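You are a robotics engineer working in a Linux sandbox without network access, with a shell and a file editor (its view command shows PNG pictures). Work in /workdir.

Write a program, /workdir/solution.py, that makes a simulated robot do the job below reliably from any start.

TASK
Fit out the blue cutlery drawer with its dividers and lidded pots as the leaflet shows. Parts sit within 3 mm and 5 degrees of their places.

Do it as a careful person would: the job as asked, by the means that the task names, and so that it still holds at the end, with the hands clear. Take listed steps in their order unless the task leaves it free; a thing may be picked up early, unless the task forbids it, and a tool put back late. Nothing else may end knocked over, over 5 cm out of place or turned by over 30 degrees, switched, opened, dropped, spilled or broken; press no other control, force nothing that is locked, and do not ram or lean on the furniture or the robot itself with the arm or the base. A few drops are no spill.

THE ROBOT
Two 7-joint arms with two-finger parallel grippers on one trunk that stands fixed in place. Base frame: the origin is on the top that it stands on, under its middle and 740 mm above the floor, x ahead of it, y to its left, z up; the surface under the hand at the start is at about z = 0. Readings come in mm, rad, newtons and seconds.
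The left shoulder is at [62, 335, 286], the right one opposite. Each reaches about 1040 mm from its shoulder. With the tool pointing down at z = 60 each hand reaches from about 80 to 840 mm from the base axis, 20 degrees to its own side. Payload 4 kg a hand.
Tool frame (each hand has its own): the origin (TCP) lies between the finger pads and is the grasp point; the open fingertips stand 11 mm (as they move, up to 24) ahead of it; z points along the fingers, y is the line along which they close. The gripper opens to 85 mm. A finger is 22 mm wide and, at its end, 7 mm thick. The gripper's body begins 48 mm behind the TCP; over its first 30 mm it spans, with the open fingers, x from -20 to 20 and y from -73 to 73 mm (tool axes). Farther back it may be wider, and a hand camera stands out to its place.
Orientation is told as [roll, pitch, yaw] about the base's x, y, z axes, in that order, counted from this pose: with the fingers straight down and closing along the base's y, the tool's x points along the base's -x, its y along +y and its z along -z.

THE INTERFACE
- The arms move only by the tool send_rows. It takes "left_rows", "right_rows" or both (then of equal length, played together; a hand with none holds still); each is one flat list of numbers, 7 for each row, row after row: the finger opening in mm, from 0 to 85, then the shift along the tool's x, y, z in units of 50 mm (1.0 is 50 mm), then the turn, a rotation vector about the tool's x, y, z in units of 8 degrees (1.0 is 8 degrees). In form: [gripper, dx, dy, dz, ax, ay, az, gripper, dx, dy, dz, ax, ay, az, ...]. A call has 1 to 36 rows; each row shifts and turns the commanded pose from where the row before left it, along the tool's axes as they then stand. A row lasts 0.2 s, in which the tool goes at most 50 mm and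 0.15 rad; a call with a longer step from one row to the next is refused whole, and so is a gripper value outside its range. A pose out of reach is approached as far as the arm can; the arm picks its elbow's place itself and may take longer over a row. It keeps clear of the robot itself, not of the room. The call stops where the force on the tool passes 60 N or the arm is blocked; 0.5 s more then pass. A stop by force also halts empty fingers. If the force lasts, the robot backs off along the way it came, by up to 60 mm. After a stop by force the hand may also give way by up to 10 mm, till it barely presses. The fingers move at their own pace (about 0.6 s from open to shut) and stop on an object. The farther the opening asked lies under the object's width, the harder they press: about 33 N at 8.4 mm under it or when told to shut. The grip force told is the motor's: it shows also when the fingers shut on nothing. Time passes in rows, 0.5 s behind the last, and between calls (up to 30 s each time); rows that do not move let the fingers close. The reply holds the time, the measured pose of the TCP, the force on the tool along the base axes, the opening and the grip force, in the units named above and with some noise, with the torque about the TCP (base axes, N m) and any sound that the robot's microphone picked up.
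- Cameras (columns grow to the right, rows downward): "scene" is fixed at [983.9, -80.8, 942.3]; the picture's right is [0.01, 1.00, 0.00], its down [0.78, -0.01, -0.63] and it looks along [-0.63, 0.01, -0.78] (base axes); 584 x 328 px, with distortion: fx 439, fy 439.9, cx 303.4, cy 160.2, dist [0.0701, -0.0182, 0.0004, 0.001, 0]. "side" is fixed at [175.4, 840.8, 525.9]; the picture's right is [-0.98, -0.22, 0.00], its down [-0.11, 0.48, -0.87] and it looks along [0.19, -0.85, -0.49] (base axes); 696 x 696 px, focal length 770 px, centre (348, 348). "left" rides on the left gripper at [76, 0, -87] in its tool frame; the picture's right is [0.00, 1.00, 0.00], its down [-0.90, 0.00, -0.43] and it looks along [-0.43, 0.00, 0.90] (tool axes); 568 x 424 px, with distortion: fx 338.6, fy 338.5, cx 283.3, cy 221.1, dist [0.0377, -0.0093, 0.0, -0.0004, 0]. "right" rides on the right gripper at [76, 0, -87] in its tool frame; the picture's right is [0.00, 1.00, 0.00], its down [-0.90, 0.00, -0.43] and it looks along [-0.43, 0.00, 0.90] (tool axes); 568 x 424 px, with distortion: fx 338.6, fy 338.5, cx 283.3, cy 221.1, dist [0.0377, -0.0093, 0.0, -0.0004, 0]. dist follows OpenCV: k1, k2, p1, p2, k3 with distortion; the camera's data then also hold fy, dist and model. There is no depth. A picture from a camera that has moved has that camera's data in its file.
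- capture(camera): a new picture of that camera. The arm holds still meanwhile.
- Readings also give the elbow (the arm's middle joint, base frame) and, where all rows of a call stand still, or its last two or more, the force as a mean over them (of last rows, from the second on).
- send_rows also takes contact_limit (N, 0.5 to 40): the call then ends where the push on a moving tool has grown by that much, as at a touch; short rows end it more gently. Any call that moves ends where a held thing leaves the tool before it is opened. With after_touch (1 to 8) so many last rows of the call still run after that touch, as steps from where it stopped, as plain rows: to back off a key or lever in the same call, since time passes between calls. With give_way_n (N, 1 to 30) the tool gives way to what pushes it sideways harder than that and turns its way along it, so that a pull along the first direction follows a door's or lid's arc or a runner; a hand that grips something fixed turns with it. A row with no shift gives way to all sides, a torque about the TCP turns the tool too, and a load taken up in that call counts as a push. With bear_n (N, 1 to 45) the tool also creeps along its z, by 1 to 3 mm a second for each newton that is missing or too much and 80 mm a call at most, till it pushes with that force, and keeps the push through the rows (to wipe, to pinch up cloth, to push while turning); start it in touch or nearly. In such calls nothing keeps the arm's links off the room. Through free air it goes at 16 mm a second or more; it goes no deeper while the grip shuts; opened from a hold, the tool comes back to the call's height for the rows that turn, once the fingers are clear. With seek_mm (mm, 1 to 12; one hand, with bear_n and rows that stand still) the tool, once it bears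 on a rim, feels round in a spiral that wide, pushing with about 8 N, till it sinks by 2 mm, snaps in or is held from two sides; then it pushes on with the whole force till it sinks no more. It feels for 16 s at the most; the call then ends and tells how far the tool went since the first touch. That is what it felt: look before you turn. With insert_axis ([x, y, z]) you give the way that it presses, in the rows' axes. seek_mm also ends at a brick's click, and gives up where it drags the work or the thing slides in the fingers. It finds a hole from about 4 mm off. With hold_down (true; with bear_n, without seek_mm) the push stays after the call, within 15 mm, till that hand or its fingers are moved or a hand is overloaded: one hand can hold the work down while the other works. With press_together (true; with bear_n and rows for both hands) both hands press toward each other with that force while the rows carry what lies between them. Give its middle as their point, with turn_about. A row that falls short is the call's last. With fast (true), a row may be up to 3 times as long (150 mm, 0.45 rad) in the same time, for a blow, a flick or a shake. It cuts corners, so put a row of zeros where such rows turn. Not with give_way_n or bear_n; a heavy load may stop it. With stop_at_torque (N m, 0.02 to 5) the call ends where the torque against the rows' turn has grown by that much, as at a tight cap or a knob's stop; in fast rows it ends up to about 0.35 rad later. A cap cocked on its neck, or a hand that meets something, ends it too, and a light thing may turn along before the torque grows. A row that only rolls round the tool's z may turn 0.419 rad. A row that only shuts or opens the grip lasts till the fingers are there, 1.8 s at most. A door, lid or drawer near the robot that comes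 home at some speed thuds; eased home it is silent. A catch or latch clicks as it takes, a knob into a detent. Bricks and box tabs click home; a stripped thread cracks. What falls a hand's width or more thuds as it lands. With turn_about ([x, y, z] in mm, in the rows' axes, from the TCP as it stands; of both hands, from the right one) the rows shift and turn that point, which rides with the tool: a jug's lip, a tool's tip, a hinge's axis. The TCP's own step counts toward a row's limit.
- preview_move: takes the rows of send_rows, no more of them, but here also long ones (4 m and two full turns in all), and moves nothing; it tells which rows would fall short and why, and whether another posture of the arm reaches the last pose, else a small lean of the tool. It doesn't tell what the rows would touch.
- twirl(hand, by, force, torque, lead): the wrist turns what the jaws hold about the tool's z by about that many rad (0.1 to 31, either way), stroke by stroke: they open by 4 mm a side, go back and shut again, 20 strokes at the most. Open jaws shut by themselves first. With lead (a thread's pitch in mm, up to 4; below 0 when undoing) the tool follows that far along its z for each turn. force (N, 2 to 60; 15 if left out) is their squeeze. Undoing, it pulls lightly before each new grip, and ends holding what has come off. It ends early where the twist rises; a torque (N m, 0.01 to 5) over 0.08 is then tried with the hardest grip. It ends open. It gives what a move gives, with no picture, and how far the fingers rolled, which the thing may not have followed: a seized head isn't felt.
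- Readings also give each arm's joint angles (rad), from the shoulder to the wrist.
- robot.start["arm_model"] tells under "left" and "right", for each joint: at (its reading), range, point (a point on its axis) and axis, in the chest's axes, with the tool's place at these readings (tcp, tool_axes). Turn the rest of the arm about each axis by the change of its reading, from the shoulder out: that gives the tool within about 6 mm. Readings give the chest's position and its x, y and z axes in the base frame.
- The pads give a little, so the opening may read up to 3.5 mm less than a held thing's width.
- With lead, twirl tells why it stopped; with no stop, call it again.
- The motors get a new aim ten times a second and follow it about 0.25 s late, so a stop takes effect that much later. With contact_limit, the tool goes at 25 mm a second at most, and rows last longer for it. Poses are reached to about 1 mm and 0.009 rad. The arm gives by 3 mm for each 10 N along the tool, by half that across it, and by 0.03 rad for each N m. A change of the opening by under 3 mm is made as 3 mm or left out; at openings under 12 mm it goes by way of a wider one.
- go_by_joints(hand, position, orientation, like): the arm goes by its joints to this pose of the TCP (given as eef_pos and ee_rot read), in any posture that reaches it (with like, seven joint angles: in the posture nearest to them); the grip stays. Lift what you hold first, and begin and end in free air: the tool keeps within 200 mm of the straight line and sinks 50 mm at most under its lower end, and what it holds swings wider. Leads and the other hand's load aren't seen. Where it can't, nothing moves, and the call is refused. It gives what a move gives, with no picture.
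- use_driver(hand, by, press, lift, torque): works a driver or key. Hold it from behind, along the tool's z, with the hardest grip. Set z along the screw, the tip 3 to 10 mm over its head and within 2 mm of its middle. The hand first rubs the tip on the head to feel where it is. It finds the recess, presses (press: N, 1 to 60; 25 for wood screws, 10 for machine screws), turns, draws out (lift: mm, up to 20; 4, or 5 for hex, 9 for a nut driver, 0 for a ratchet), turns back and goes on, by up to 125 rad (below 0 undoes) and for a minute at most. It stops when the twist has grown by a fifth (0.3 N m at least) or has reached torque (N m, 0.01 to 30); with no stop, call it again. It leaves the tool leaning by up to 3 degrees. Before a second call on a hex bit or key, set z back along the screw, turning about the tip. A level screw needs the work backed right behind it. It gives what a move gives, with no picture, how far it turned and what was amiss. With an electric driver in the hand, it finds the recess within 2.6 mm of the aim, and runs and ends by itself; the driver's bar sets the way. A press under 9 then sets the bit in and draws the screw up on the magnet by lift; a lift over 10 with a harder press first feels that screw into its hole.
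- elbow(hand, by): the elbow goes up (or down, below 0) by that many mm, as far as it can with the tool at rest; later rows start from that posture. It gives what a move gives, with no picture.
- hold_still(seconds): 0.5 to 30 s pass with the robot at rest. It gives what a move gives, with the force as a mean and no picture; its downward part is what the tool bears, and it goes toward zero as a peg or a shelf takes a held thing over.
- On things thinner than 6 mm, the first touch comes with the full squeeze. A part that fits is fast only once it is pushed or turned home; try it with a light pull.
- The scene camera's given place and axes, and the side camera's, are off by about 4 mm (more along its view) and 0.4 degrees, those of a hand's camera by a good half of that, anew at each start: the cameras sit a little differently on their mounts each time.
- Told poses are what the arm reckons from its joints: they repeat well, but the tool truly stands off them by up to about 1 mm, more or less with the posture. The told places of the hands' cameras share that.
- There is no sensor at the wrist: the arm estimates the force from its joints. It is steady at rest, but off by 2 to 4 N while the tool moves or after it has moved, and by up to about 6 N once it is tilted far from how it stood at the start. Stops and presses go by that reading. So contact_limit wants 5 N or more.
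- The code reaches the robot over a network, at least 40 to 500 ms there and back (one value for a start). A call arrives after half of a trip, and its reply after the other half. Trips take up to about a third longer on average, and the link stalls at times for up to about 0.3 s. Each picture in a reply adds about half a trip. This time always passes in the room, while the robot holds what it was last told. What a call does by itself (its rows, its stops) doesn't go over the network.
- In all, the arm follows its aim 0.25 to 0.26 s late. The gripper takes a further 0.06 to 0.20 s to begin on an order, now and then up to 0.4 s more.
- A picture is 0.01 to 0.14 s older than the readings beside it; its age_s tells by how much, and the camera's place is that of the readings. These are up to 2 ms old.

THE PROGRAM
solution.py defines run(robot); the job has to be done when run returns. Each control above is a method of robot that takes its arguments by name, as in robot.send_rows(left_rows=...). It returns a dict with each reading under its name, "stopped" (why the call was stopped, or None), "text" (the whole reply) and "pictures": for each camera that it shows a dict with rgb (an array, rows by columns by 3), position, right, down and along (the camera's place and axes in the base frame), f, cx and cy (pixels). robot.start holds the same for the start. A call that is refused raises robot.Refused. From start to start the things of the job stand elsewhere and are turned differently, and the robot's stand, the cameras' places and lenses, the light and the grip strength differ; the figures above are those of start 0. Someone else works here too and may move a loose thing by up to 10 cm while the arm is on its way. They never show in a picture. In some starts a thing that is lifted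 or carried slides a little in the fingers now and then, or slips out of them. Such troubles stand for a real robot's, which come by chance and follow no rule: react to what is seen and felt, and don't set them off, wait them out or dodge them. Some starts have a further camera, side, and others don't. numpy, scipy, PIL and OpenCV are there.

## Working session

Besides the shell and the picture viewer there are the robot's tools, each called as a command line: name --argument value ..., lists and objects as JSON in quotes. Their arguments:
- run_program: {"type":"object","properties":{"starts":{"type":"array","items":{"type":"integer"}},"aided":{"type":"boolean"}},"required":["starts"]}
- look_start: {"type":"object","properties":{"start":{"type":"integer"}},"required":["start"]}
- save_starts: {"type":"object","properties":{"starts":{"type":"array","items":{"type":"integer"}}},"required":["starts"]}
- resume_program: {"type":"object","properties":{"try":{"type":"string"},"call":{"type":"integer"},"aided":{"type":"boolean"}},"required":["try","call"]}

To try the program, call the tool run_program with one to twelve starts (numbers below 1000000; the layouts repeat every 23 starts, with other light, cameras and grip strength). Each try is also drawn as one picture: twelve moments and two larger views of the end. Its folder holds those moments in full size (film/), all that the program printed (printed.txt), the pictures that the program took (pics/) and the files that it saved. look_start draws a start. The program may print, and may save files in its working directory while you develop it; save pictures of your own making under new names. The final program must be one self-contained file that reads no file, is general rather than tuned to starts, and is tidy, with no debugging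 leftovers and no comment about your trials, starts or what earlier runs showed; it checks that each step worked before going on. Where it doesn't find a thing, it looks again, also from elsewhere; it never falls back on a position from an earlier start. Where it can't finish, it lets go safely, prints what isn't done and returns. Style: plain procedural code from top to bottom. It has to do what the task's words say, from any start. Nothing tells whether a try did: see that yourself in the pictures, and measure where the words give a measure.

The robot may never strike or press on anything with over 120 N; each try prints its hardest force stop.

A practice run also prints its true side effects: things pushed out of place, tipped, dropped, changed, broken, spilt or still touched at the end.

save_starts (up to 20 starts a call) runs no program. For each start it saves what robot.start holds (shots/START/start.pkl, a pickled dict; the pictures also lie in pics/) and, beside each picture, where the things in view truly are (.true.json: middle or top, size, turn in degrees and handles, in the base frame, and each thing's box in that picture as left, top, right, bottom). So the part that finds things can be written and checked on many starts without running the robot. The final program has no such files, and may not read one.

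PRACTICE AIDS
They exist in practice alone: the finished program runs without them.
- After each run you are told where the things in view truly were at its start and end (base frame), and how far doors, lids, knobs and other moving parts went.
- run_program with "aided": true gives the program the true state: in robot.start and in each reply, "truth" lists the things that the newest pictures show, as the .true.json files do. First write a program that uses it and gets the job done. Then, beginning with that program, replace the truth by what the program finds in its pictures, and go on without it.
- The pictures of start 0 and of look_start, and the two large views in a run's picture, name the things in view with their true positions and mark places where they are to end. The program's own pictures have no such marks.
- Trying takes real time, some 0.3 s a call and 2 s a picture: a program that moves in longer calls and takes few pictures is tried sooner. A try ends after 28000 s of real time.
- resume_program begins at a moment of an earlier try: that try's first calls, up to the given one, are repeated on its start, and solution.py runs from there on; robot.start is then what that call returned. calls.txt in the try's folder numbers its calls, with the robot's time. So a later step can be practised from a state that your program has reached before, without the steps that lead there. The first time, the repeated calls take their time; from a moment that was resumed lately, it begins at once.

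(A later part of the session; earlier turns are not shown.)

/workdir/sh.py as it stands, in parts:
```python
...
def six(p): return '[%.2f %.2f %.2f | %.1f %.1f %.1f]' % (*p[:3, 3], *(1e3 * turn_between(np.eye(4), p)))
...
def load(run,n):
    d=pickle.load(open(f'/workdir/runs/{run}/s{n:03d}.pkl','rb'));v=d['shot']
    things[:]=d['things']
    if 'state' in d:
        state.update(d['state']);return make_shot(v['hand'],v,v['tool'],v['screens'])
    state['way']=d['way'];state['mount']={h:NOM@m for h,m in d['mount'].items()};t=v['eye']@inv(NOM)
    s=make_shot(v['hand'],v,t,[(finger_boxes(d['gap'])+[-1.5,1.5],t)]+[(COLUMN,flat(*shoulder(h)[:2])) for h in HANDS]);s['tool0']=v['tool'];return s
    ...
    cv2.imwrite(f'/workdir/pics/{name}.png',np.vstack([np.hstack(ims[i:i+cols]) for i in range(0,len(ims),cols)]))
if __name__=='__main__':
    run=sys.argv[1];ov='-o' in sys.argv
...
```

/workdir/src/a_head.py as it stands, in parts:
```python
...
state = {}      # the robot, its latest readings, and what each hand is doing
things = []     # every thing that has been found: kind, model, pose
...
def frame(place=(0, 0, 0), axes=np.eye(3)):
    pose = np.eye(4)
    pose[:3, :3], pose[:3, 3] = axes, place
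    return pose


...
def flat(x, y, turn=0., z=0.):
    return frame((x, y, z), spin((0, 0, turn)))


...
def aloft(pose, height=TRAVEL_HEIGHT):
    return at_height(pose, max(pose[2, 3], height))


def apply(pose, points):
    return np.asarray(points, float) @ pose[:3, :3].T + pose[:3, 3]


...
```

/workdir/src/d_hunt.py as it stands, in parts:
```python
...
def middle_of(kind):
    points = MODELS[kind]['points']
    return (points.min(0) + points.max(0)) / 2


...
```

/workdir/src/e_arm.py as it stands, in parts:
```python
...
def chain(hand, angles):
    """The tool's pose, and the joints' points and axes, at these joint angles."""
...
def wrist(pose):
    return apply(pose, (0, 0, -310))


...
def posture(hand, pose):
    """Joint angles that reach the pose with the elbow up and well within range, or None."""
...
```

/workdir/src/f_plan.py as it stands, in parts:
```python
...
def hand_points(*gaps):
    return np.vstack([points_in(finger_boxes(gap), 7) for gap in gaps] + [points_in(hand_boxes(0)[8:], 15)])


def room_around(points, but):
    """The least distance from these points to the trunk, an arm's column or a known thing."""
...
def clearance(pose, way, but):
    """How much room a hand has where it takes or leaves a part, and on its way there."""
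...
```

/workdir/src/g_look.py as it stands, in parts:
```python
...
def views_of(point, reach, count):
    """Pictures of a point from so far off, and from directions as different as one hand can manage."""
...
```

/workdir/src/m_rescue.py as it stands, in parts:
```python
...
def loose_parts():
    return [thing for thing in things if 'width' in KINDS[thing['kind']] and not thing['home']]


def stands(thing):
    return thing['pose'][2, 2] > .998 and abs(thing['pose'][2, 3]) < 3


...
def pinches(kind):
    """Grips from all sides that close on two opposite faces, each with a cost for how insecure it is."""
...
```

run_program --starts '[3,5,7,8]' --aided true

```text
start 3: the program ran to its end; ended at 1872 s after 991 calls; force stops 0; side effects: none; picture: runs/015_start3/film.png
truly, at the start (base frame, mm): cross divider middle [310.0, 445.0, 23.0], turned 0.0 degrees; long divider middle [310.0, 400.0, 23.0], turned -180.0 degrees; long divider middle [310.0, 355.0, 23.0], turned -180.0 degrees; long divider middle [310.0, 310.0, 23.0], turned -180.0 degrees; short divider middle [220.0, -300.0, 23.0], turned -90.0 degrees; beech pot middle [217.0, -433.0, 32.0], turned 98.0 degrees; walnut lid middle [25.0, -229.0, 13.0], turned 37.0 degrees; short divider middle [270.0, -300.0, 23.0], turned -90.0 degrees; beech pot middle [327.0, -403.0, 32.0], turned -128.0 degrees; walnut lid middle [450.0, -234.0, 13.0], turned -56.0 degrees; cutlery drawer middle [316.0, 0.0, 40.0], turned 90.0 degrees; leaflet middle [631.0, -59.0, 133.0], turned -94.0 degrees
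truly, at the end (base frame, mm): cross divider middle [203.0, 33.0, 42.0], turned -87.0 degrees; long divider middle [310.0, 400.0, 23.0], turned -180.0 degrees; long divider middle [310.0, 355.0, 23.0], turned -180.0 degrees; long divider middle [310.0, 310.0, 23.0], turned -180.0 degrees; short divider middle [220.0, -300.0, 23.0], turned -90.0 degrees; beech pot middle [217.0, -433.0, 32.0], turned 98.0 degrees; walnut lid middle [25.0, -229.0, 13.0], turned 37.0 degrees; short divider middle [270.0, -300.0, 23.0], turned -90.0 degrees; beech pot middle [327.0, -403.0, 32.0], turned -128.0 degrees; walnut lid middle [450.0, -234.0, 13.0], turned -56.0 degrees
y
Beginning anew, as the arm found no way
Beginning anew, as the arm found no way
Beginning anew, as the arm found no way
Beginning anew, as the arm found no way
Beginning anew, as the arm found no way
Beginning anew, as the arm found no way
Beginning anew, as the arm found no way
Beginning anew, as the arm found no way
Beginning anew, as the arm found no way
Beginning anew, as the arm found no way
Beginning anew, as the arm found no way
Beginning anew, as the arm found no way
Beginning anew, as the arm found no way
Beginning anew, as the arm found no way
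Beginning anew, as the arm found no way
Beginning anew, as the arm found no way
Beginning anew, as the arm found no way
Beginning anew, as the arm found no way
Beginning anew, as the arm found no way
Beginning anew, as the arm found no way
Beginning anew, as the arm found no way
Beginning anew, as the arm found no way
Beginning anew, as the arm found no way
Beginning anew, as the arm found no way
Beginning anew, as the arm found no way
Beginning anew, as the arm found no way
Beginning anew, as the arm found no way
Beginning anew, as the arm found no way
Beginning anew, as the arm found no way
Beginning anew, as the arm found no way
Beginning anew, as the arm found no way
Beginning anew, as the arm found no way
Beginning anew, as the arm found no way
Beginning anew, as the arm found no way
Beginning anew, as the arm found no way
Beginning anew, as the arm found no way
Beginning anew, as the arm found no way
Beginning anew, as the arm found no way
Beginning anew, as the arm found no way
Beginning anew, as the arm found no way
Beginning anew, as the arm found no way
Beginning anew, as the arm found no way
Beginning anew, as the arm found no way
Beginning anew, as the arm found no way
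Beginning anew, as the arm found no way
Beginning anew, as the arm found no way
Beginning anew, as the arm found no way
Stopping, as too many steps had to be begun anew
Not done: the cross divider at x = -70, y = 0 in the drawer
Not done: the long divider at x = 0, y = -69 in the drawer
Not done: the long divider at x = 0, y = 0 in the drawer
Not done: the long divider at x = 0, y = 69 in the drawer
Not done: the short divider at x = 45, y = 104 in the drawer
Not done: the short divider at x = 45, y = 34 in the drawer
Not done: the pot at x = -104, y = -34 in the drawer
Not done: the pot at x = -104, y = -104 in the drawer
Not done: the lid at x = -104, y = -34 in the drawer
Not done: the lid at x = -104, y = -104 in the drawer

start 5: the program ran to its end; ended at 1028 s after 500 calls; force stops 0; side effects: none; picture: runs/015_start5/film.png
truly, at the start (base frame, mm): cross divider middle [360.0, 395.0, 23.0], turned 0.0 degrees; long divider middle [360.0, 350.0, 23.0], turned -180.0 degrees; long divider middle [360.0, 305.0, 23.0], turned -180.0 degrees; long divider middle [360.0, 260.0, 23.0], turned -180.0 degrees; short divider middle [270.0, -350.0, 23.0], turned -90.0 degrees; beech pot middle [136.0, -432.0, 32.0], turned 11.0 degrees; walnut lid middle [481.0, -472.0, 13.0], turned 25.0 degrees; short divider middle [320.0, -350.0, 23.0], turned -90.0 degrees; beech pot middle [493.0, -606.0, 32.0], turned 34.0 degrees; walnut lid middle [169.0, -313.0, 13.0], turned -15.0 degrees; cutlery drawer middle [366.0, -50.0, 40.0], turned 90.0 degrees; leaflet middle [688.0, -126.0, 133.0], turned -86.0 degrees
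truly, at the end (base frame, mm): cross divider middle [270.0, -50.0, 32.0], turned 90.0 degrees; long divider middle [340.0, 19.0, 32.0], turned 180.0 degrees; long divider middle [340.0, -50.0, 32.0], turned 180.0 degrees; long divider middle [340.0, -119.0, 32.0], turned 180.0 degrees; short divider middle [386.0, -154.0, 14.0], turned -170.0 degrees; beech pot middle [136.0, -432.0, 32.0], turned 11.0 degrees; walnut lid middle [481.0, -472.0, 13.0], turned 25.0 degrees; short divider middle [385.0, 54.0, 32.0], turned 89.0 degrees; beech pot middle [493.0, -606.0, 32.0], turned 34.0 degrees; walnut lid middle [169.0, -313.0, 13.0], turned -15.0 degrees; cross screwdriver middle [161.0, 920.0, 101.0], turned 0.0 degrees
Beginning anew, as the hand was stopped on its way
Beginning anew, as the hand was stopped on its way
Beginning anew, as the hand was stopped on its way
Stopping, as no hand can get at a short divider
Not done: the short divider at x = 45, y = 34 in the drawer
Not done: the pot at x = -104, y = -34 in the drawer
Not done: the pot at x = -104, y = -104 in the drawer
Not done: the lid at x = -104, y = -34 in the drawer
Not done: the lid at x = -104, y = -104 in the drawer

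start 7: the program ran to its end; ended at 1667 s after 914 calls; force stops 0; side effects: none; picture: runs/015_start7/film.png
truly, at the start (base frame, mm): cross divider middle [310.0, 445.0, 23.0], turned 0.0 degrees; long divider middle [310.0, 400.0, 23.0], turned 180.0 degrees; long divider middle [310.0, 355.0, 23.0], turned 180.0 degrees; long divider middle [310.0, 310.0, 23.0], turned 180.0 degrees; short divider middle [220.0, -300.0, 23.0], turned -90.0 degrees; beech pot middle [246.0, -385.0, 32.0], turned -105.0 degrees; walnut lid middle [368.0, -557.0, 13.0], turned -59.0 degrees; short divider middle [270.0, -300.0, 23.0], turned -90.0 degrees; beech pot middle [485.0, -363.0, 32.0], turned -132.0 degrees; walnut lid middle [390.0, -360.0, 13.0], turned -165.0 degrees; leaflet middle [611.0, 33.0, 133.0], turned -92.0 degrees; cutlery drawer middle [316.0, 0.0, 40.0], turned 90.0 degrees
truly, at the end (base frame, mm): cross divider middle [220.0, 0.0, 32.0], turned 90.0 degrees; long divider middle [290.0, -69.0, 32.0], turned 180.0 degrees; long divider middle [290.0, 68.0, 32.0], turned 180.0 degrees; long divider middle [289.0, 0.0, 32.0], turned 180.0 degrees; short divider middle [289.0, -195.0, 5.0], turned 7.0 degrees; beech pot middle [246.0, -385.0, 32.0], turned -105.0 degrees; walnut lid middle [368.0, -557.0, 13.0], turned -59.0 degrees; short divider middle [336.0, 103.0, 32.0], turned 90.0 degrees; beech pot middle [485.0, -363.0, 32.0], turned -132.0 degrees; walnut lid middle [390.0, -360.0, 13.0], turned -165.0 degrees
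Beginning anew, as the hand was stopped on its way
Beginning anew, as the hand was stopped on its way
Beginning anew, as the hand was stopped on its way
Beginning anew, as the arm found no way
Beginning anew, as the arm found no way
Beginning anew, as the arm found no way
Beginning anew, as the arm found no way
Beginning anew, as the arm found no way
Beginning anew, as the arm found no way
Beginning anew, as the arm found no way
Beginning anew, as the arm found no way
Beginning anew, as the arm found no way
Beginning anew, as the arm found no way
Beginning anew, as the arm found no way
Beginning anew, as the arm found no way
Beginning anew, as the arm found no way
Beginning anew, as the arm found no way
Beginning anew, as the arm found no way
Beginning anew, as the arm found no way
Beginning anew, as the arm found no way
Beginning anew, as the arm found no way
Beginning anew, as the arm found no way
Beginning anew, as the arm found no way
Beginning anew, as the arm found no way
Beginning anew, as the arm found no way
Beginning anew, as the arm found no way
Beginning anew, as the arm found no way
Beginning anew, as the arm found no way
Beginning anew, as the arm found no way
Beginning anew, as the arm found no way
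Beginning anew, as the arm found no way
Beginning anew, as the arm found no way
Beginning anew, as the arm found no way
Beginning anew, as the arm found no way
Beginning anew, as the arm found no way
Beginning anew, as the arm found no way
Beginning anew, as the arm found no way
Beginning anew, as the arm found no way
Beginning anew, as the arm found no way
Beginning anew, as the arm found no way
Beginning anew, as the arm found no way
Beginning anew, as the arm found no way
Beginning anew, as the arm found no way
Beginning anew, as the arm found no way
Beginning anew, as the arm found no way
Beginning anew, as the arm found no way
Beginning anew, as the arm found no way
Beginning anew, as the arm found no way
Beginning anew, as the arm found no way
Beginning anew, as the arm found no way
Beginning anew, as the arm found no way
Stopping, as too many steps had to be begun anew
Not done: the short divider at x = 45, y = 34 in the drawer
Not done: the pot at x = -104, y = -34 in the drawer
Not done: the pot at x = -104, y = -104 in the drawer
Not done: the lid at x = -104, y = -34 in the drawer
Not done: the lid at x = -104, y = -104 in the drawer

start 8: the program ran to its end; ended at 1763 s after 751 calls; force stops 0; side effects: none; picture: runs/015_start8/film.png
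truly, at the start (base frame, mm): cross divider middle [310.0, 445.0, 23.0], turned 0.0 degrees; long divider middle [310.0, 400.0, 23.0], turned 180.0 degrees; long divider middle [310.0, 355.0, 23.0], turned 180.0 degrees; long divider middle [310.0, 310.0, 23.0], turned 180.0 degrees; short divider middle [220.0, -300.0, 23.0], turned -90.0 degrees; beech pot middle [400.0, -277.0, 32.0], turned 135.0 degrees; walnut lid middle [411.0, -557.0, 13.0], turned -4.0 degrees; short divider middle [270.0, -300.0, 23.0], turned -90.0 degrees; beech pot middle [387.0, -396.0, 32.0], turned -90.0 degrees; walnut lid middle [-7.0, -240.0, 13.0], turned 78.0 degrees; leaflet middle [623.0, -117.0, 133.0], turned -94.0 degrees; cutlery drawer middle [316.0, 0.0, 40.0], turned 90.0 degrees
truly, at the end (base frame, mm): cross divider middle [282.0, 258.0, 39.0], turned -45.0 degrees; long divider middle [310.0, 400.0, 23.0], turned 180.0 degrees; long divider middle [310.0, 355.0, 23.0], turned 180.0 degrees; long divider middle [309.0, 310.0, 23.0], turned 180.0 degrees; short divider middle [220.0, -300.0, 23.0], turned -90.0 degrees; beech pot middle [400.0, -277.0, 32.0], turned 135.0 degrees; walnut lid middle [411.0, -557.0, 13.0], turned -4.0 degrees; short divider middle [270.0, -300.0, 23.0], turned -90.0 degrees; beech pot middle [387.0, -396.0, 32.0], turned -90.0 degrees; walnut lid middle [-7.0, -240.0, 13.0], turned 78.0 degrees
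y
Beginning anew, as the arm found no way
Beginning anew, as the arm found no way
Beginning anew, as the arm found no way
Beginning anew, as the arm found no way
Beginning anew, as the arm found no way
Beginning anew, as the arm found no way
Beginning anew, as the arm found no way
Beginning anew, as the arm found no way
Beginning anew, as the arm found no way
Beginning anew, as the arm found no way
Beginning anew, as the arm found no way
Beginning anew, as the arm found no way
Beginning anew, as the arm found no way
Beginning anew, as the arm found no way
Beginning anew, as the arm found no way
Beginning anew, as the arm found no way
Beginning anew, as the arm found no way
Beginning anew, as the arm found no way
Beginning anew, as the arm found no way
Beginning anew, as the arm found no way
Beginning anew, as the arm found no way
Beginning anew, as the arm found no way
Beginning anew, as the arm found no way
Beginning anew, as the arm found no way
Beginning anew, as the arm found no way
Beginning anew, as the arm found no way
Beginning anew, as the arm found no way
Beginning anew, as the arm found no way
Beginning anew, as the arm found no way
Beginning anew, as the arm found no way
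Beginning anew, as the arm found no way
Beginning anew, as the arm found no way
Beginning anew, as the arm found no way
Beginning anew, as the arm found no way
Beginning anew, as the arm found no way
Beginning anew, as the arm found no way
Beginning anew, as the arm found no way
Beginning anew, as the arm found no way
Beginning anew, as the arm found no way
Beginning anew, as the arm found no way
Beginning anew, as the arm found no way
Beginning anew, as the arm found no way
Beginning anew, as the arm found no way
Beginning anew, as the arm found no way
Beginning anew, as the arm found no way
Beginning anew, as the arm found no way
Beginning anew, as the arm found no way
Stopping, as too many steps had to be begun anew
Not done: the cross divider at x = -70, y = 0 in the drawer
Not done: the long divider at x = 0, y = -69 in the drawer
Not done: the long divider at x = 0, y = 0 in the drawer
Not done: the long divider at x = 0, y = 69 in the drawer
Not done: the short divider at x = 45, y = 104 in the drawer
Not done: the short divider at x = 45, y = 34 in the drawer
Not done: the pot at x = -104, y = -34 in the drawer
Not done: the pot at x = -104, y = -104 in the drawer
Not done: the lid at x = -104, y = -34 in the drawer
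Not done: the lid at x = -104, y = -104 in the drawer
```

```bash
cd /workdir; for s in 3 8; do echo "=== $s"; grep -n -A45 -m1 INJECTED runs/015_start$s/log.txt | cut -c1-220; done
```

```text
=== 3
106:#### INJECTED DROP cross divider [227.9  42.9 134.9]
107-101 189.2 l send 3  [228.0, 43.1, 134.9] [-0.002, -0.002, 1.574] F [0.0, 1.2, 2.0] 13.6  
108-102 190.2 l send 1  [228.0, 43.1, 134.9] [-0.002, -0.002, 1.574] F [-0.1, 1.2, 2.0] 0.0  
109-!!!! TROUBLE the hand was stopped on its way call 102
110-103 191.0 l send 1  [228.0, 43.1, 134.9] [-0.002, -0.002, 1.574] F [0.1, 1.2, 2.0] 0.0  
111-104 192.8 l send 5  [227.8, 43.5, 235.7] [-0.002, 0.0, 1.574] F [0.2, -0.2, 1.7] 0.0  
112-==== locate cross divider [227.8  43.5  25. ] call 104
113-105 193.8 r send 1  [309.9, -550.1, 330.0] [0.0, 0.0, 2.444] F [-0.9, 1.8, 1.9] 85.2  
114-106 198.9 l go_b 0  [310.2, 549.8, 330.1] [0.0, 0.0, -2.443] F [1.1, -0.4, 2.2] 0.0  
115-107 204.1 r go_b 0  [261.6, 101.8, 315.5] [0.005, -0.173, -2.1] F [0.9, 0.2, 1.4] 85.2  
116-108 204.8 r send 1  [262.0, 101.5, 315.5] [0.005, -0.173, -2.1] F [0.9, 0.4, 1.4] 85.2  
117-109 look right
118-110 207.8 r go_b 0  [199.4, -6.0, 318.2] [0.005, 0.244, -2.096] F [-0.9, -0.1, 0.7] 85.2  
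119-111 208.5 r send 1  [199.6, -6.0, 318.0] [0.005, 0.244, -2.096] F [-0.8, -0.2, 0.8] 85.2  
120-112 look right
121-113 215.5 r go_b 0  [227.7, -127.7, 269.8] [-0.003, 0.662, -1.576] F [-0.7, 1.0, 0.3] 85.2  
122-114 216.2 r send 1  [227.7, -127.7, 269.8] [-0.003, 0.662, -1.576] F [-0.7, 0.9, 0.4] 85.2  
123-115 look right
124-115 go_by_joints EXC Refused('it found no way there; nothing moved')
125-116 223.3 r go_b 0  [143.9, -121.6, 231.6] [-0.039, -0.253, -2.287] F [-0.9, 0.0, 0.8] 85.2  
126-116 go_by_joints EXC Refused('it found no way there; nothing moved')
127-117 227.2 r go_b 0  [136.9, -60.9, 238.8] [0.373, 0.084, -2.684] F [0.1, 0.5, 0.3] 85.2  
128-117 go_by_joints EXC Refused('it found no way there; nothing moved')
129-!!!! TROUBLE the arm found no way call 117
130-==== locate cross divider [227.8  43.5  25. ] call 117
131-118 228.3 r send 1  [137.0, -61.0, 238.8] [0.373, 0.082, -2.684] F [0.2, 0.4, 0.2] 85.2  
132-119 232.3 r go_b 0  [262.0, 101.1, 315.7] [0.004, -0.173, -2.098] F [-2.1, -0.6, 2.2] 85.2  
133-120 233.1 r send 1  [261.8, 101.0, 315.9] [0.005, -0.173, -2.098] F [-2.0, -0.6, 2.1] 85.2  
134-121 look right
135-122 236.0 r go_b 0  [199.5, -5.7, 317.9] [0.0, 0.244, -2.093] F [-0.8, 1.5, 1.1] 85.2  
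136-123 236.8 r send 1  [199.6, -5.6, 317.9] [0.0, 0.243, -2.093] F [-0.9, 1.5, 0.7] 85.2  
137-124 look right
138-125 243.7 r go_b 0  [227.4, -127.8, 269.0] [-0.003, 0.66, -1.573] F [-3.4, -1.1, 1.7] 85.2  
139-126 244.5 r send 1  [227.9, -127.5, 269.0] [-0.003, 0.66, -1.573] F [-2.2, -0.6, 3.1] 85.2  
140-127 look right
141-127 go_by_joints EXC Refused('it found no way there; nothing moved')
142-128 251.5 r go_b 0  [144.0, -121.2, 231.8] [-0.042, -0.253, -2.285] F [-2.4, -0.4, 1.4] 85.2  
143-128 go_by_joints EXC Refused('it found no way there; nothing moved')
144-129 255.4 r go_b 0  [136.2, -60.8, 239.6] [0.372, 0.082, -2.683] F [0.7, -1.8, 0.5] 85.2  
145-129 go_by_joints EXC Refused('it found no way there; nothing moved')
146-!!!! TROUBLE the arm found no way call 129
147-==== locate cross divider [227.8  43.5  25. ] call 129
148-130 256.5 r send 1  [136.4, -60.9, 239.6] [0.372, 0.082, -2.683] F [0.8, -1.8, 0.5] 85.2  
149-131 260.5 r go_b 0  [262.1, 101.4, 315.8] [0.0, -0.173, -2.096] F [-0.2, 0.3, 0.7] 85.2  
150-132 261.3 r send 1  [261.9, 101.3, 315.7] [0.0, -0.173, -2.096] F [-0.3, 0.5, 0.6] 85.2  
151-133 look right
=== 8
103:#### INJECTED DROP cross divider [265.9 230.2 135.3]
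104-98 200.5 l send 3  [266.2, 230.6, 134.8] [-0.011, 0.002, 2.357] F [1.2, 0.5, 0.6] 13.5  
105-99 201.6 l send 1  [266.1, 230.6, 134.8] [-0.011, 0.002, 2.357] F [1.0, 0.3, 0.7] 0.0  
106-!!!! TROUBLE the hand was stopped on its way call 99
107-100 202.6 l send 1  [266.1, 230.6, 134.8] [-0.011, 0.002, 2.357] F [1.0, 0.2, 0.7] 0.0  
108-101 204.4 l send 5  [265.5, 230.5, 235.8] [-0.011, 0.004, 2.357] F [0.6, -0.7, -1.5] 0.0  
109-==== locate cross divider [265.5 230.5  25. ] call 101
110-102 206.2 l send 1  [265.5, 230.4, 234.9] [-0.009, 0.002, 2.357] F [-0.2, -0.9, -0.9] 85.3  
111-103 210.8 l go_b 0  [298.9, 290.1, 317.4] [-0.002, -0.175, -2.093] F [0.8, -1.4, 0.0] 85.3  
112-104 211.8 l send 1  [298.8, 290.0, 317.1] [-0.002, -0.175, -2.095] F [0.8, -1.3, 0.2] 85.3  
113-105 look left
114-106 220.4 l go_b 0  [206.8, 195.6, 316.5] [-0.004, -0.178, 0.527] F [1.2, 0.3, -2.3] 85.3  
115-107 221.4 l send 1  [206.9, 195.6, 316.5] [-0.004, -0.178, 0.527] F [1.2, 0.4, -2.3] 85.3  
116-108 look left
117-108 go_by_joints EXC Refused('it found no way there; nothing moved')
118-109 225.9 l go_b 0  [187.9, 327.3, 270.8] [0.197, 0.22, 1.313] F [0.8, -0.4, 1.4] 85.3  
119-109 go_by_joints EXC Refused('it found no way there; nothing moved')
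120-109 go_by_joints EXC Refused('it found no way there; nothing moved')
121-!!!! TROUBLE the arm found no way call 109
122-==== locate cross divider [265.5 230.5  25. ] call 109
123-110 227.4 l send 1  [188.0, 327.2, 270.8] [0.197, 0.22, 1.313] F [0.6, -0.6, 1.6] 85.3  
124-111 237.2 l go_b 0  [298.6, 290.2, 316.6] [0.002, -0.176, -2.096] F [-0.4, 0.1, -0.1] 85.3  
125-112 238.2 l send 1  [298.6, 290.1, 316.6] [0.002, -0.176, -2.098] F [-0.3, -0.1, -0.3] 85.3  
126-113 look left
127-114 246.7 l go_b 0  [207.0, 195.6, 316.8] [-0.002, -0.18, 0.527] F [0.3, 0.4, -0.8] 85.3  
128-115 247.7 l send 1  [207.1, 195.6, 316.7] [-0.002, -0.18, 0.527] F [0.3, 0.5, -0.6] 85.3  
129-116 look left
130-116 go_by_joints EXC Refused('it found no way there; nothing moved')
131-117 252.2 l go_b 0  [187.6, 327.1, 270.9] [0.201, 0.218, 1.312] F [1.5, -1.9, 1.5] 85.3  
132-117 go_by_joints EXC Refused('it found no way there; nothing moved')
133-117 go_by_joints EXC Refused('it found no way there; nothing moved')
134-!!!! TROUBLE the arm found no way call 117
135-==== locate cross divider [265.5 230.5  25. ] call 117
136-118 253.8 l send 1  [187.8, 327.1, 271.1] [0.201, 0.217, 1.312] F [1.4, -1.7, 1.6] 85.3  
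137-119 263.6 l go_b 0  [298.7, 290.0, 316.4] [-0.002, -0.178, -2.093] F [0.2, -0.2, 0.3] 85.3  
138-120 264.6 l send 1  [298.7, 290.0, 316.4] [-0.002, -0.178, -2.093] F [0.3, -0.2, 0.3] 85.3  
139-121 look left
140-122 273.2 l go_b 0  [206.5, 195.8, 316.6] [-0.005, -0.173, 0.529] F [0.9, 0.1, -1.9] 85.3  
141-123 274.1 l send 1  [206.6, 195.8, 316.5] [-0.005, -0.173, 0.529] F [0.9, 0.0, -2.0] 85.3  
142-124 look left
143-124 go_by_joints EXC Refused('it found no way there; nothing moved')
144-125 278.7 l go_b 0  [188.4, 326.3, 270.8] [0.195, 0.222, 1.311] F [0.8, -1.3, 1.7] 85.3  
145-125 go_by_joints EXC Refused('it found no way there; nothing moved')
146-125 go_by_joints EXC Refused('it found no way there; nothing moved')
147-!!!! TROUBLE the arm found no way call 125
148-==== locate cross divider [265.5 230.5  25. ] call 125
```

```bash
cd /workdir; for s in 5 7; do echo "=== $s"; grep -E "INJ|====|!!!!|TRUE|far|close|final" runs/015_start$s/log.txt | cut -c1-420 | head -60; done
```

```text
=== 5
==== take cross divider [360.11 395.24 -0.58 | 1.5 0.9 1.6] left tool [360.14 395.19  38.7 ] z [-0.  0. -1.] width 9 call 78
#### INJECTED DROP cross divider [291.7  54.6 135. ]
!!!! TROUBLE the hand was stopped on its way call 98
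==== locate cross divider [291.4  56.   25. ] call 100
  ## far 0.93 [285.14 39.39 50.89 | -902.1 -1578.1 1180.2]
  ## close 0.94 room -0.2 [285.20 39.26 50.87 | -899.9 -1578.4 1179.1]
  ## TRUE {'name': 'cross divider', 'centre': [264.0, 33.0, 49.0], 'size': [274.0, 9.0, 45.0], 'yaw': -73.0, 'tilt': 94, 'foot_top_z': [9.0, 89.0]} mine [263.69  33.07  48.66] x [-0.29  0.92  0.25] up [-0.96 -0.28 -0.1 ]
==== plan 5.6s cross divider call 129 [('left', array([  0.  , -16.36,  22.5 ]), array([0., 1., 0.]), array([0., 0., 1.]), 'w 45 o 65 c 8.3'), ('right', array([-47.19,   0.  ,  44.07]), array([ 0.26,  0.  , -0.97]), array([0., 1., 0.]), 'w 9 o 31 c 8.2')] [355.82 21.27 247.16 | -367.3 -1155.5 2789.6] [370.59 -274.38 0.00 | -0.0 -0.0 -3141.1]
==== take cross divider [285.20 39.26 50.87 | -899.9 -1578.4 1179.1] left tool [263.33  28.69  64.42] z [ 0.02  0.27 -0.96] width 45 call 129
166 372.1 r send 29 {'contact_limit': 6} [417.3, -274.5, 41.8] [0.002, -0.265, -3.14] F [0.7, 0.2, 1.2] 8.8 STOP stopped in row 27 (right hand): the force on the tool changed by as much as was asked; the commanded pose now lies on the row's line, as far along as  
==== take cross divider [373.16 -274.23 -0.22 | 5.7 0.1 -3137.7] right tool [ 373.02 -274.24   39.06] z [ 0.  0. -1.] width 9 call 174
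  ## final [-0.05 0.36 0.00 | 0.0 0.0 -0.0]
==== take long divider [360.18 260.18 0.00 | -5.9 -0.2 1.8] left tool [360.17 260.41  39.28] z [ 0.   -0.01 -1.  ] width 9 call 210
238 493.0 l send 24 {'contact_limit': 10} [340.2, -119.2, 48.5] [0.002, 0.002, -3.14] F [1.0, -0.4, 0.2] 8.8 STOP stopped in row 24 (left hand): the force on the tool changed by as much as was asked; the commanded pose now lies on the row's line, as far along as t 
  ## final [-0.05 0.51 0.00 | 0.0 0.0 -0.0]
==== take long divider [360.29 305.36 -0.11 | 2.6 0.5 1.4] left tool [360.31 305.26  39.17] z [-0.  0. -1.] width 9 call 246
  ## final [-0.05 0.01 0.00 | 0.0 0.0 -0.0]
==== take long divider [360.05 350.49 -0.50 | 1.8 0.6 1.9] left tool [360.07 350.42  38.78] z [-0.  0. -1.] width 9 call 281
  ## final [-0.02 0.01 0.00 | 0.0 0.0 0.0]
==== take short divider [320.38 -350.12 0.10 | -0.7 -0.0 1563.3] right tool [ 320.36 -350.1    43.38] z [ 0. -0. -1.] width 9 call 320
#### INJECTED DROP short divider [368.8 -44.  139.4]
!!!! TROUBLE the hand was stopped on its way call 343
==== locate short divider [368.8 -45.   25. ] call 345
  ## far 0.96 [366.56 -37.57 44.77 | -660.2 492.7 1205.7]
  ## close 0.94 room -0.1 [366.53 -37.47 44.56 | -658.2 492.6 1203.5]
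  ## TRUE {'name': 'short divider', 'centre': [367.0, -22.0, 61.0], 'size': [64.0, 9.0, 45.0], 'yaw': 67.0, 'tilt': 44, 'foot_top_z': [22.0, 99.0]} mine [366.64 -21.8   60.71] x [ 0.29  0.69 -0.67] up [0.01 0.7  0.72]
==== plan 2.7s short divider call 378 [('right', array([-5.77,  0.  , 44.02]), array([ 0.26,  0.  , -0.97]), array([-0., -1., -0.]), 'w 9 o 29 c 11.8'), None] False [369.30 174.50 0.00 | 0.0 0.0 1051.2]
==== take short divider [366.53 -37.47 44.56 | -658.2 492.6 1203.5] right tool [365.06 -10.77  80.  ] z [ 0.07 -0.5  -0.87] width 9 call 378
398 797.9 r send 29 {'contact_limit': 6} [366.6, 170.2, 41.9] [0.003, 0.265, -2.085] F [1.2, 0.1, 1.5] 8.8 STOP stopped in row 27 (right hand): the force on the tool changed by as much as was asked; the commanded pose now lies on the row's line, as far along as  
==== take short divider [369.81 176.65 -0.00 | -0.0 0.0 1055.7] right tool [369.81 176.65  43.28] z [-0. -0. -1.] width 9 call 406
430 844.9 r send 24 {'contact_limit': 10} [385.2, 53.4, 92.2] [0.005, 0.002, -1.567] F [-0.6, 1.5, 0.3] 8.8 STOP stopped in row 5 (right hand): the force on the tool changed by as much as was asked; the commanded pose now lies on the row's line, as far along as t 
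  ## final [-0.05 0.41 0.00 | 0.0 0.0 -0.0]
==== take short divider [270.18 -350.26 -0.00 | 0.8 1.5 1567.0] left tool [ 270.27 -345.77   45.3 ] z [-0.   -0.26 -0.97] width 9 call 440
#### INJECTED DROP short divider [ 344.  -131.7  141.9]
!!!! TROUBLE the hand was stopped on its way call 462
==== locate short divider [ 344.  -131.5   25. ] call 464
  ## far 0.93 [389.83 -176.50 12.80 | -1562.5 -146.4 122.4]
  ## close 0.94 room -0.6 [381.76 -132.41 13.15 | -161.6 2133.2 -2106.5]
  ## TRUE {'name': 'short divider', 'centre': [386.0, -154.0, 14.0], 'size': [64.0, 9.0, 45.0], 'yaw': -170.0, 'tilt': 90, 'foot_top_z': [9.0, 18.0]} mine [ 385.67 -154.57   12.91] x [-0.98 -0.17 -0.02] up [ 0.17 -0.98 -0.01]
==== plan 24.3s short divider call 498 None None None
=== 7
==== take cross divider [310.16 445.12 -0.28 | 2.3 -2.6 -1.3] left tool [310.06 445.03  39.  ] z [ 0.  0. -1.] width 9 call 78
#### INJECTED DROP cross divider [307.3 432.2 135. ]
!!!! TROUBLE the hand was stopped on its way call 97
==== locate cross divider [306.4 431.3  25. ] call 99
  ## far 0.93 [330.97 469.77 17.54 | -1866.7 0.9 0.6]
  ## close 0.92 room -0.5 [330.83 469.80 17.15 | -1867.8 1.3 0.8]
  ## TRUE {'name': 'cross divider', 'centre': [331.0, 491.0, 10.0], 'size': [274.0, 9.0, 45.0], 'yaw': 0.0, 'tilt': 107, 'foot_top_z': [0.0, 21.0]} mine [330.83 491.32  10.57] x [ 1. -0. -0.] up [ 0.    0.96 -0.29]
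==== plan 5.1s cross divider call 132 [('left', array([  0.  , -19.36,  22.5 ]), array([0., 1., 0.]), array([-0., -0., -1.]), 'w 45 o 65 c 16.7'), ('right', array([-47.19,   0.  ,  44.07]), array([ 0.26,  0.  , -0.97]), array([0., 1., 0.]), 'w 9 o 31 c 8.2')] [355.82 20.21 246.10 | -367.3 -1155.5 2789.6] [230.03 -224.71 0.00 | -0.0 -0.0 -3140.9]
==== take cross divider [330.83 469.80 17.15 | -1867.8 1.3 0.8] left tool [330.86 496.98  29.08] z [-0.   -0.29 -0.96] width 45 call 132
166 345.8 r send 29 {'contact_limit': 6} [276.2, -224.8, 43.1] [0.0, -0.267, 3.142] F [-0.4, 1.6, 0.9] 8.7 STOP stopped in row 26 (right hand): the force on the tool changed by as much as was asked; the commanded pose now lies on the row's line, as far along as  
==== take cross divider [230.38 -224.12 0.04 | 2.1 -0.0 -3140.8] left tool [ 230.32 -224.12   39.32] z [ 0. -0. -1.] width 9 call 175
201 403.1 l send 24 {'contact_limit': 10} [220.2, 0.9, 47.7] [0.0, 0.0, 1.572] F [-0.2, -0.1, 3.4] 8.7 STOP stopped in row 24 (left hand): the force on the tool changed by as much as was asked; the commanded pose now lies on the row's line, as far along as t 
  ## final [0.07 -0.20 0.00 | 0.0 0.0 0.0]
==== take long divider [310.13 400.20 -0.33 | 1.0 -2.7 -1.0] left tool [310.03 400.16  38.95] z [ 0.  0. -1.] width 9 call 209
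  ## final [0.07 0.09 0.00 | 0.0 0.0 0.0]
==== take long divider [310.07 310.22 0.08 | -0.8 -3.8 -0.0] left tool [309.92 310.25  39.36] z [ 0. -0. -1.] width 9 call 246
272 502.9 l send 25 {'contact_limit': 10} [290.2, 0.7, 48.6] [0.0, 0.003, 3.142] F [-1.7, -0.6, 2.3] 8.7 STOP stopped in row 25 (left hand): the force on the tool changed by as much as was asked; the commanded pose now lies on the row's line, as far along as t 
  ## final [-0.02 0.24 0.00 | 0.0 0.0 -0.0]
==== take long divider [310.21 355.23 -0.41 | 0.3 -2.6 0.3] left tool [310.11 355.22  38.87] z [ 0.  0. -1.] width 9 call 280
309 550.6 l send 25 {'contact_limit': 10} [289.7, 69.4, 47.8] [0.003, 0.0, -3.138] F [-1.0, 0.2, 2.2] 8.7 STOP stopped in row 25 (left hand): the force on the tool changed by as much as was asked; the commanded pose now lies on the row's line, as far along as t 
  ## final [-0.02 -0.06 0.00 | 0.0 0.0 0.0]
==== take short divider [270.03 -300.44 -0.09 | 0.1 0.7 1568.8] left tool [ 270.05 -300.43   43.19] z [-0. -0. -1.] width 9 call 317
#### INJECTED DROP short divider [ 302.2 -101.4  139.8]
!!!! TROUBLE the hand was stopped on its way call 338
==== locate short divider [ 302.5 -100.8   25. ] call 340
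  ## far 0.95 [334.70 -126.06 14.00 | -1593.8 16.8 -24.1]
  ## close 0.97 room 0.0 [336.05 -80.77 12.90 | 1574.0 -14.3 -25.3]
  ## TRUE {'name': 'short divider', 'centre': [335.0, -104.0, 14.0], 'size': [64.0, 9.0, 45.0], 'yaw': 178.0, 'tilt': 90, 'foot_top_z': [9.0, 18.0]} mine [ 335.48 -103.26   12.83] x [ 1.   -0.03 -0.01] up [-0.03 -1.   -0.  ]
==== plan 30.8s short divider call 375 [('left', array([ 0.  , 15.52, 22.5 ]), array([-0., -1., -0.]), array([-1., -0., -0.]), 'w 64 o 84 c 11.9'), ('right', array([ 0.  ,  0.  , 41.28]), array([-0., -0., -1.]), array([0., 1., 0.]), 'w 9 o 31 c 2.1')] [381.85 17.06 254.59 | 772.6 -413.5 171.3] [319.73 225.72 0.00 | -0.0 -0.0 -2094.9]
==== take short divider [336.05 -80.77 12.90 | 1574.0 -14.3 -25.3] left tool [ 335.59 -103.32   28.35] z [-0.01  0.   -1.  ] width 64 call 375
412 795.2 r send 29 {'contact_limit': 6} [320.2, 225.1, 38.3] [0.0, -0.01, -2.098] F [-0.6, 1.5, 1.2] 8.7 STOP stopped in row 26 (right hand): the force on the tool changed by as much as was asked; the commanded pose now lies on the row's line, as far along as  
==== take short divider [320.49 226.15 0.01 | 0.0 0.0 -2098.6] right tool [320.49 226.15  43.29] z [ 0.  0. -1.] width 9 call 420
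447 837.0 r send 25 {'contact_limit': 10} [335.4, 103.7, 92.9] [0.0, 0.005, -1.564] F [-1.0, 1.5, 1.7] 8.7 STOP stopped in row 6 (right hand): the force on the tool changed by as much as was asked; the commanded pose now lies on the row's line, as far along as t 
  ## final [0.01 0.50 0.00 | 0.0 0.0 -0.0]
==== take short divider [219.98 -300.35 -0.33 | 1.4 2.3 1572.3] left tool [ 220.08 -295.85   44.97] z [-0.   -0.26 -0.97] width 9 call 457
#### INJECTED DROP short divider [ 237.8 -243.   142. ]
!!!! TROUBLE the hand was stopped on its way call 476
==== locate short divider [ 237.9 -242.    25. ] call 478
!!!! TROUBLE the arm found no way call 485
==== locate short divider [ 237.9 -242.    25. ] call 485
!!!! TROUBLE the arm found no way call 491
==== locate short divider [ 237.9 -242.    25. ] call 491
!!!! TROUBLE the arm found no way call 497
==== locate short divider [ 237.9 -242.    25. ] call 497
!!!! TROUBLE the arm found no way call 503
==== locate short divider [ 237.9 -242.    25. ] call 503
!!!! TROUBLE the arm found no way call 509
==== locate short divider [ 237.9 -242.    25. ] call 509
!!!! TROUBLE the arm found no way call 515
==== locate short divider [ 237.9 -242.    25. ] call 515
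!!!! TROUBLE the arm found no way call 521
==== locate short divider [ 237.9 -242.    25. ] call 521
!!!! TROUBLE the arm found no way call 527
==== locate short divider [ 237.9 -242.    25. ] call 527
!!!! TROUBLE the arm found no way call 533
==== locate short divider [ 237.9 -242.    25. ] call 533
!!!! TROUBLE the arm found no way call 539
==== locate short divider [ 237.9 -242.    25. ] call 539
!!!! TROUBLE the arm found no way call 545
==== locate short divider [ 237.9 -242.    25. ] call 545
```

```bash
cd /workdir; cat >> sh.py <<'E'
def at(run,name):
    d=pickle.load(open(f'/workdir/runs/{run}/{name}.pkl','rb'));things[:]=d['things'];state.update(d['state']);return d
E
python - <<'E'
s=open('/workdir/sh.py').read()
a=s.index("if __name__");b=s.index("def at(")
open('/workdir/sh.py','w').write(s[:a]+s[b:]+s[a:b])
E
cat > t18.py <<'E'
import sh
from sh import *
sh.jaws=lambda *a:None
def lf(h,p):
    q=posture(h,aloft(p));_,pts,_=chain(h,q)
    print(h,p[:3,3],'z',p[:3,2],'x',p[:3,0],'wrist',wrist(p),q,'room %.0f'%room_around(apply(p,hand_points(85)),None),'elbow',pts[3])
sh.look_from=lf
for run,n,near in (('015_start3',104,(227.8,43.5,25)),('015_start8',101,(265.5,230.5,25)),('015_start7',478,(237.9,-242,25))):
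    at(run,'at%03d'%n);print(run);views_of(np.array(near),400,4)
E
python t18.py; grep -A14 "locate short divider \[ 237.9 -242.    25. \] call 478" runs/015_start7/log.txt
```

```text
015_start3
right [261.62 101.55 315.59] z [-0.09 -0.15 -0.98] x [ 0.49  0.85 -0.17] wrist [288.53 148.17 620.88] [ 1.12  0.54  0.    1.11 -0.01  1.66 -0.08] room 30 elbow [ 158.67 -137.07  646.58]
right [199.62  -5.84 317.79] z [ 0.12  0.21 -0.97] x [0.49 0.84 0.24] wrist [162.12 -70.79 618.58] [ 1.19 -0.05  0.    1.91  0.04  1.05 -0.16] room 30 elbow [  56.38 -353.36  705.93]
right [ 228.06 -127.5   269.37] z [ 0.    0.62 -0.79] x [0.   0.79 0.62] wrist [ 228.06 -318.35  513.65] [ 0.06 -0.21  0.    2.4  -0.79  1.05  1.95] room 30 elbow [ -25.7  -340.66  697.64]
right [ 56.8   43.24 269.37] z [ 0.62 -0.   -0.79] x [ 0.79 -0.    0.62] wrist [-134.05   43.24  513.65] [ 2.05  0.37  0.    1.75  0.59  1.4  -2.26] room -48 elbow [  -5.19 -191.73  677.89]
015_start8
left [298.86 289.87 316.87] z [-0.09 -0.15 -0.98] x [ 0.49  0.85 -0.17] wrist [325.78 336.49 622.16] [-0.03 -0.09  0.    1.93 -0.15  1.4  -0.98] room 30 elbow [ 22.75 334.32 705.04]
left [206.92 195.76 316.87] z [ 0.15  0.09 -0.98] x [-0.85 -0.49 -0.17] wrist [160.3  168.85 622.16] [ 1.01 -0.28  0.    2.07  0.18  1.35  1.57] room 30 elbow [  2.   431.8  690.07]
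left [180.52 379.28 270.9 ] z [ 0.31 -0.53 -0.79] x [ 0.39 -0.68  0.62] wrist [ 85.09 544.56 515.19] [-1.46 -0.08  0.    2.3  -0.37  1.49  2.65] room 4 elbow [ 50.82 296.39 705.27]
left [324.87 197.14 316.87] z [-0.15  0.09 -0.98] x [ 0.85 -0.49 -0.17] wrist [371.49 170.22 622.16] [0.47 0.11 0.   1.73 0.01 1.48 0.05] room 30 elbow [104.07 313.65 704.08]
015_start7
right [ 296.9  -209.35  317.57] z [-0.15 -0.09 -0.98] x [ 0.85  0.49 -0.17] wrist [ 343.52 -182.43  622.86] [0.48 0.04 0.   1.8  0.01 1.48 0.05] room 30 elbow [  77.17 -327.24  706.15]
right [ 152.81 -391.83  270.87] z [ 0.31  0.53 -0.79] x [0.39 0.68 0.62] wrist [  57.38 -557.12  515.16] [-1.59 -0.05  0.    2.28 -0.3   1.52  2.75] room -10 elbow [  55.29 -307.16  705.85]
right [ 180.12 -207.23  317.57] z [ 0.15 -0.09 -0.98] x [-0.85  0.49 -0.17] wrist [ 133.5  -180.31  622.86] [ 1.11 -0.34  0.    2.11  0.18  1.39  1.48] room 30 elbow [   1.33 -459.4   681.74]
right [ 270.55 -301.    317.57] z [-0.09  0.15 -0.98] x [ 0.49 -0.85 -0.17] wrist [ 297.47 -347.62  622.86] [-0.08 -0.16  0.    1.98 -0.15  1.42 -0.94] room 30 elbow [  -6.4  -330.03  701.19]
==== locate short divider [ 237.9 -242.    25. ] call 478
479 885.9 r send 1  [309.9, -549.9, 329.8] [-0.004, 0.0, 2.443] F [-0.2, 2.7, -1.2] 85.1  
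480 891.5 l go_b 0  [309.9, 550.0, 329.7] [-0.002, -0.003, -2.445] F [0.1, -1.0, 0.0] 0.0  
481 895.0 r go_b 0  [296.6, -209.0, 317.7] [0.005, -0.173, -2.622] F [0.6, 0.9, -0.1] 85.1  
482 895.8 r send 1  [296.8, -209.3, 317.8] [0.003, -0.173, -2.623] F [0.7, 0.9, 0.0] 85.1  
483 look right
483 go_by_joints EXC Refused('it found no way there; nothing moved')
484 900.7 r go_b 0  [222.7, -376.9, 282.5] [-0.403, 0.056, -2.358] F [-2.0, 0.9, -1.3] 85.1  
484 go_by_joints EXC Refused('it found no way there; nothing moved')
485 903.5 r go_b 0  [174.6, -393.8, 274.4] [-0.363, 0.4, -2.293] F [-0.4, 0.4, 0.8] 85.1  
485 go_by_joints EXC Refused('it found no way there; nothing moved')
!!!! TROUBLE the arm found no way call 485
==== locate short divider [ 237.9 -242.    25. ] call 485
486 904.6 r send 1  [174.7, -393.8, 274.3] [-0.363, 0.4, -2.293] F [-0.4, 0.4, 0.9] 85.1  
487 911.1 r go_b 0  [297.0, -208.9, 317.3] [0.002, -0.176, -2.614] F [-1.5, 0.1, -0.8] 85.1  
```

View /workdir/runs/015_start5/film.png

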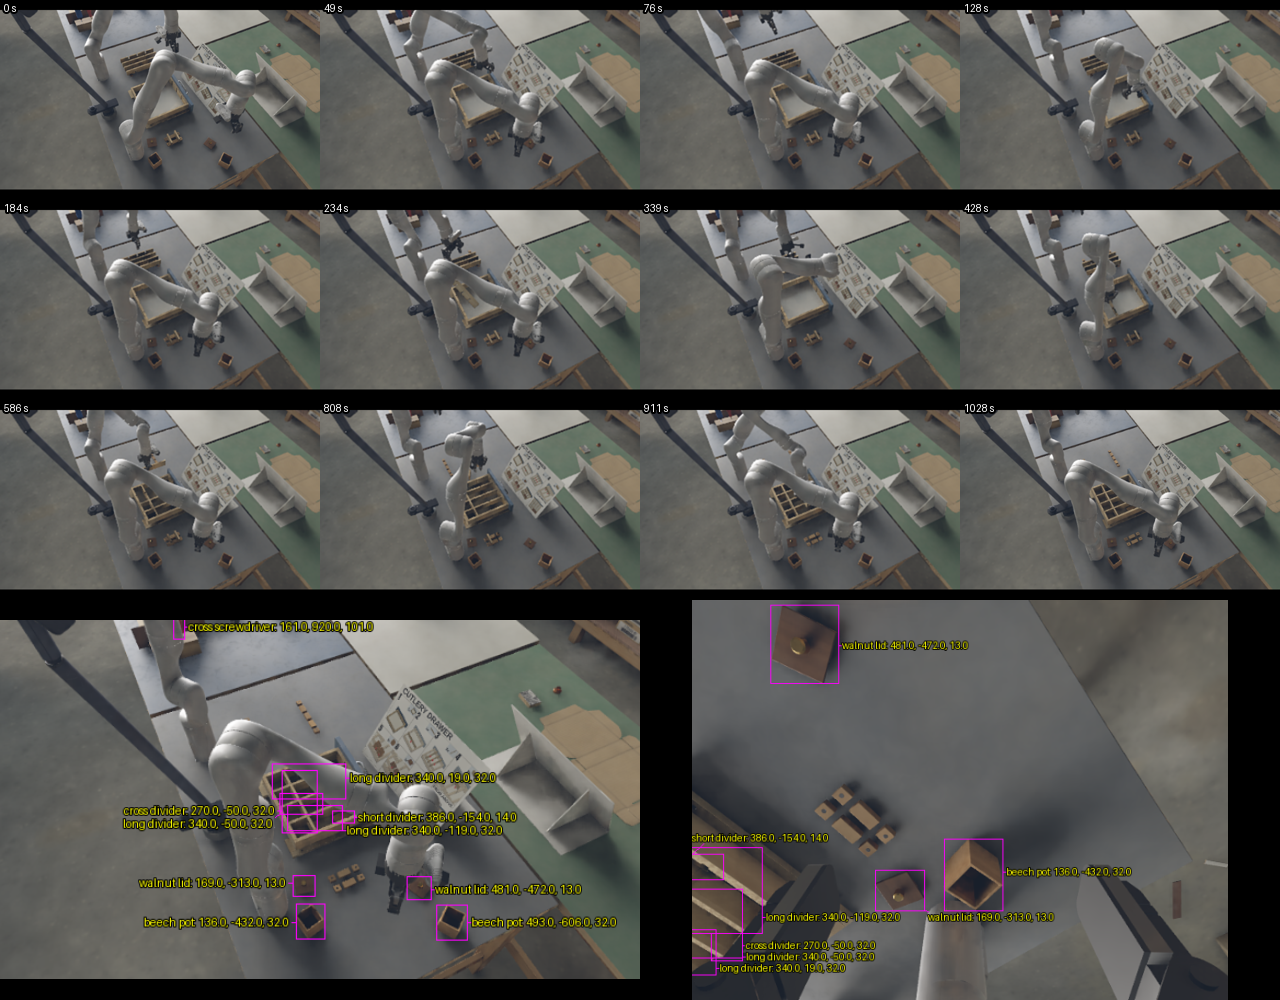

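```bash
cd /workdir; cat > t19.py <<'E'
from sh import *
at('015_start5','at498');th=[t for t in loose_parts() if not stands(t)][0]
print(six(inv(things[0]['pose'])@th['pose']@frame(middle_of(th['kind']))))
out=[]
for p in pinches(th['kind']):
    pose=th['pose']@p['grip']
    if pose[2,2]<-.9 and abs(pose[2,1])<.3 and p['width']>60:
        for tw in (-.2,-.1,0,.1,.2):
            q=pose@flat(0,0,tw);w=dict(p,opening=84)
            out.append((clearance(q,w,th),tw,p['grip'][:3,3],p['grip'][:3,2],p['cost']))
for o in sorted(out,key=lambda o:-o[0])[:25]: print(o)
E
python t19.py; python sh.py 015_start5 $(grep -n "look" runs/015_start5/log.txt | tail -6 | sed 's/.*://;s/ look.*//') 
```

```text
[44.86 -104.45 12.91 | -163.0 2132.5 -2105.7]
(2.1830019745885494, 0.1, array([  0.  , -17.68,  16.88]), array([ 0.  ,  0.97, -0.26]), 9.83817281952246)
(2.1830019745885494, 0.1, array([  0.  , -17.68,  16.88]), array([ 0.  ,  0.97, -0.26]), 10.080480141619894)
(1.5377532748658282, 0.2, array([  0.  , -15.52,  12.5 ]), array([0., 1., 0.]), 4.8398122675584805)
(1.5377532748658282, 0.2, array([  0.  , -15.52,  12.5 ]), array([0., 1., 0.]), 5.0766804028267325)
(1.4319853726201153, 0.2, array([  0.  , -15.52,  22.5 ]), array([0., 1., 0.]), 4.446175163854142)
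(1.4319853726201153, 0.2, array([  0.  , -15.52,  22.5 ]), array([0., 1., 0.]), 4.446175163854142)
(1.4013137836362013, 0.1, array([  0.  , -15.52,  22.5 ]), array([0., 1., 0.]), 4.446175163854142)
(1.4013137836362013, 0.1, array([  0.  , -15.52,  22.5 ]), array([0., 1., 0.]), 4.446175163854142)
(1.1513373743987891, 0.2, array([  0.  , -17.68,  16.88]), array([ 0.  ,  0.97, -0.26]), 9.83817281952246)
(1.1513373743987891, 0.2, array([  0.  , -17.68,  16.88]), array([ 0.  ,  0.97, -0.26]), 10.080480141619894)
(0.49995910923573206, 0.1, array([  0.  , -17.68,  28.12]), array([0.  , 0.97, 0.26]), 9.838172819522459)
(0.49995910923573206, 0.1, array([  0.  , -17.68,  28.12]), array([0.  , 0.97, 0.26]), 10.080480141619894)
(0.25141466158052594, 0, array([  0.  , -17.68,  28.12]), array([0.  , 0.97, 0.26]), 9.838172819522459)
(0.25141466158052594, 0, array([  0.  , -17.68,  28.12]), array([0.  , 0.97, 0.26]), 10.080480141619894)
(-0.06147072285565969, 0.2, array([  0.  , -17.82,   6.57]), array([ 0.  ,  0.97, -0.26]), 11.885235570713142)
(-0.06147072285565969, 0.2, array([  0.  , -17.82,   6.57]), array([ 0.  ,  0.97, -0.26]), 12.135128113992515)
(-0.37797714708899477, 0.2, array([  0.  , -17.68,  28.12]), array([0.  , 0.97, 0.26]), 9.838172819522459)
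(-0.37797714708899477, 0.2, array([  0.  , -17.68,  28.12]), array([0.  , 0.97, 0.26]), 10.080480141619894)
(-0.3961770906908697, -0.1, array([ 0.  , -5.33, 10.72]), array([0.  , 0.97, 0.26]), 6.9044119001890145)
(-0.3961770906908697, -0.1, array([ 0.  , -5.33, 10.72]), array([0.  , 0.97, 0.26]), 7.131843041469846)
(-0.4113732085104722, 0.2, array([  0.  , -17.54,  17.8 ]), array([0.  , 0.97, 0.26]), 9.315115852045945)
(-0.4113732085104722, 0.2, array([  0.  , -17.54,  17.8 ]), array([0.  , 0.97, 0.26]), 9.417655138917684)
(-0.4842721364706897, -0.2, array([ 0.  , -8.53, 45.49]), array([ 0.  ,  0.97, -0.26]), 9.313868334347092)
(-0.4842721364706897, -0.2, array([ 0.  , -8.53, 45.49]), array([ 0.  ,  0.97, -0.26]), 9.549596721731174)
(-0.5827036369171879, 0.1, array([ 0.  , -5.27,  3.21]), array([ 0.  ,  0.97, -0.26]), 9.245491870708115)
```

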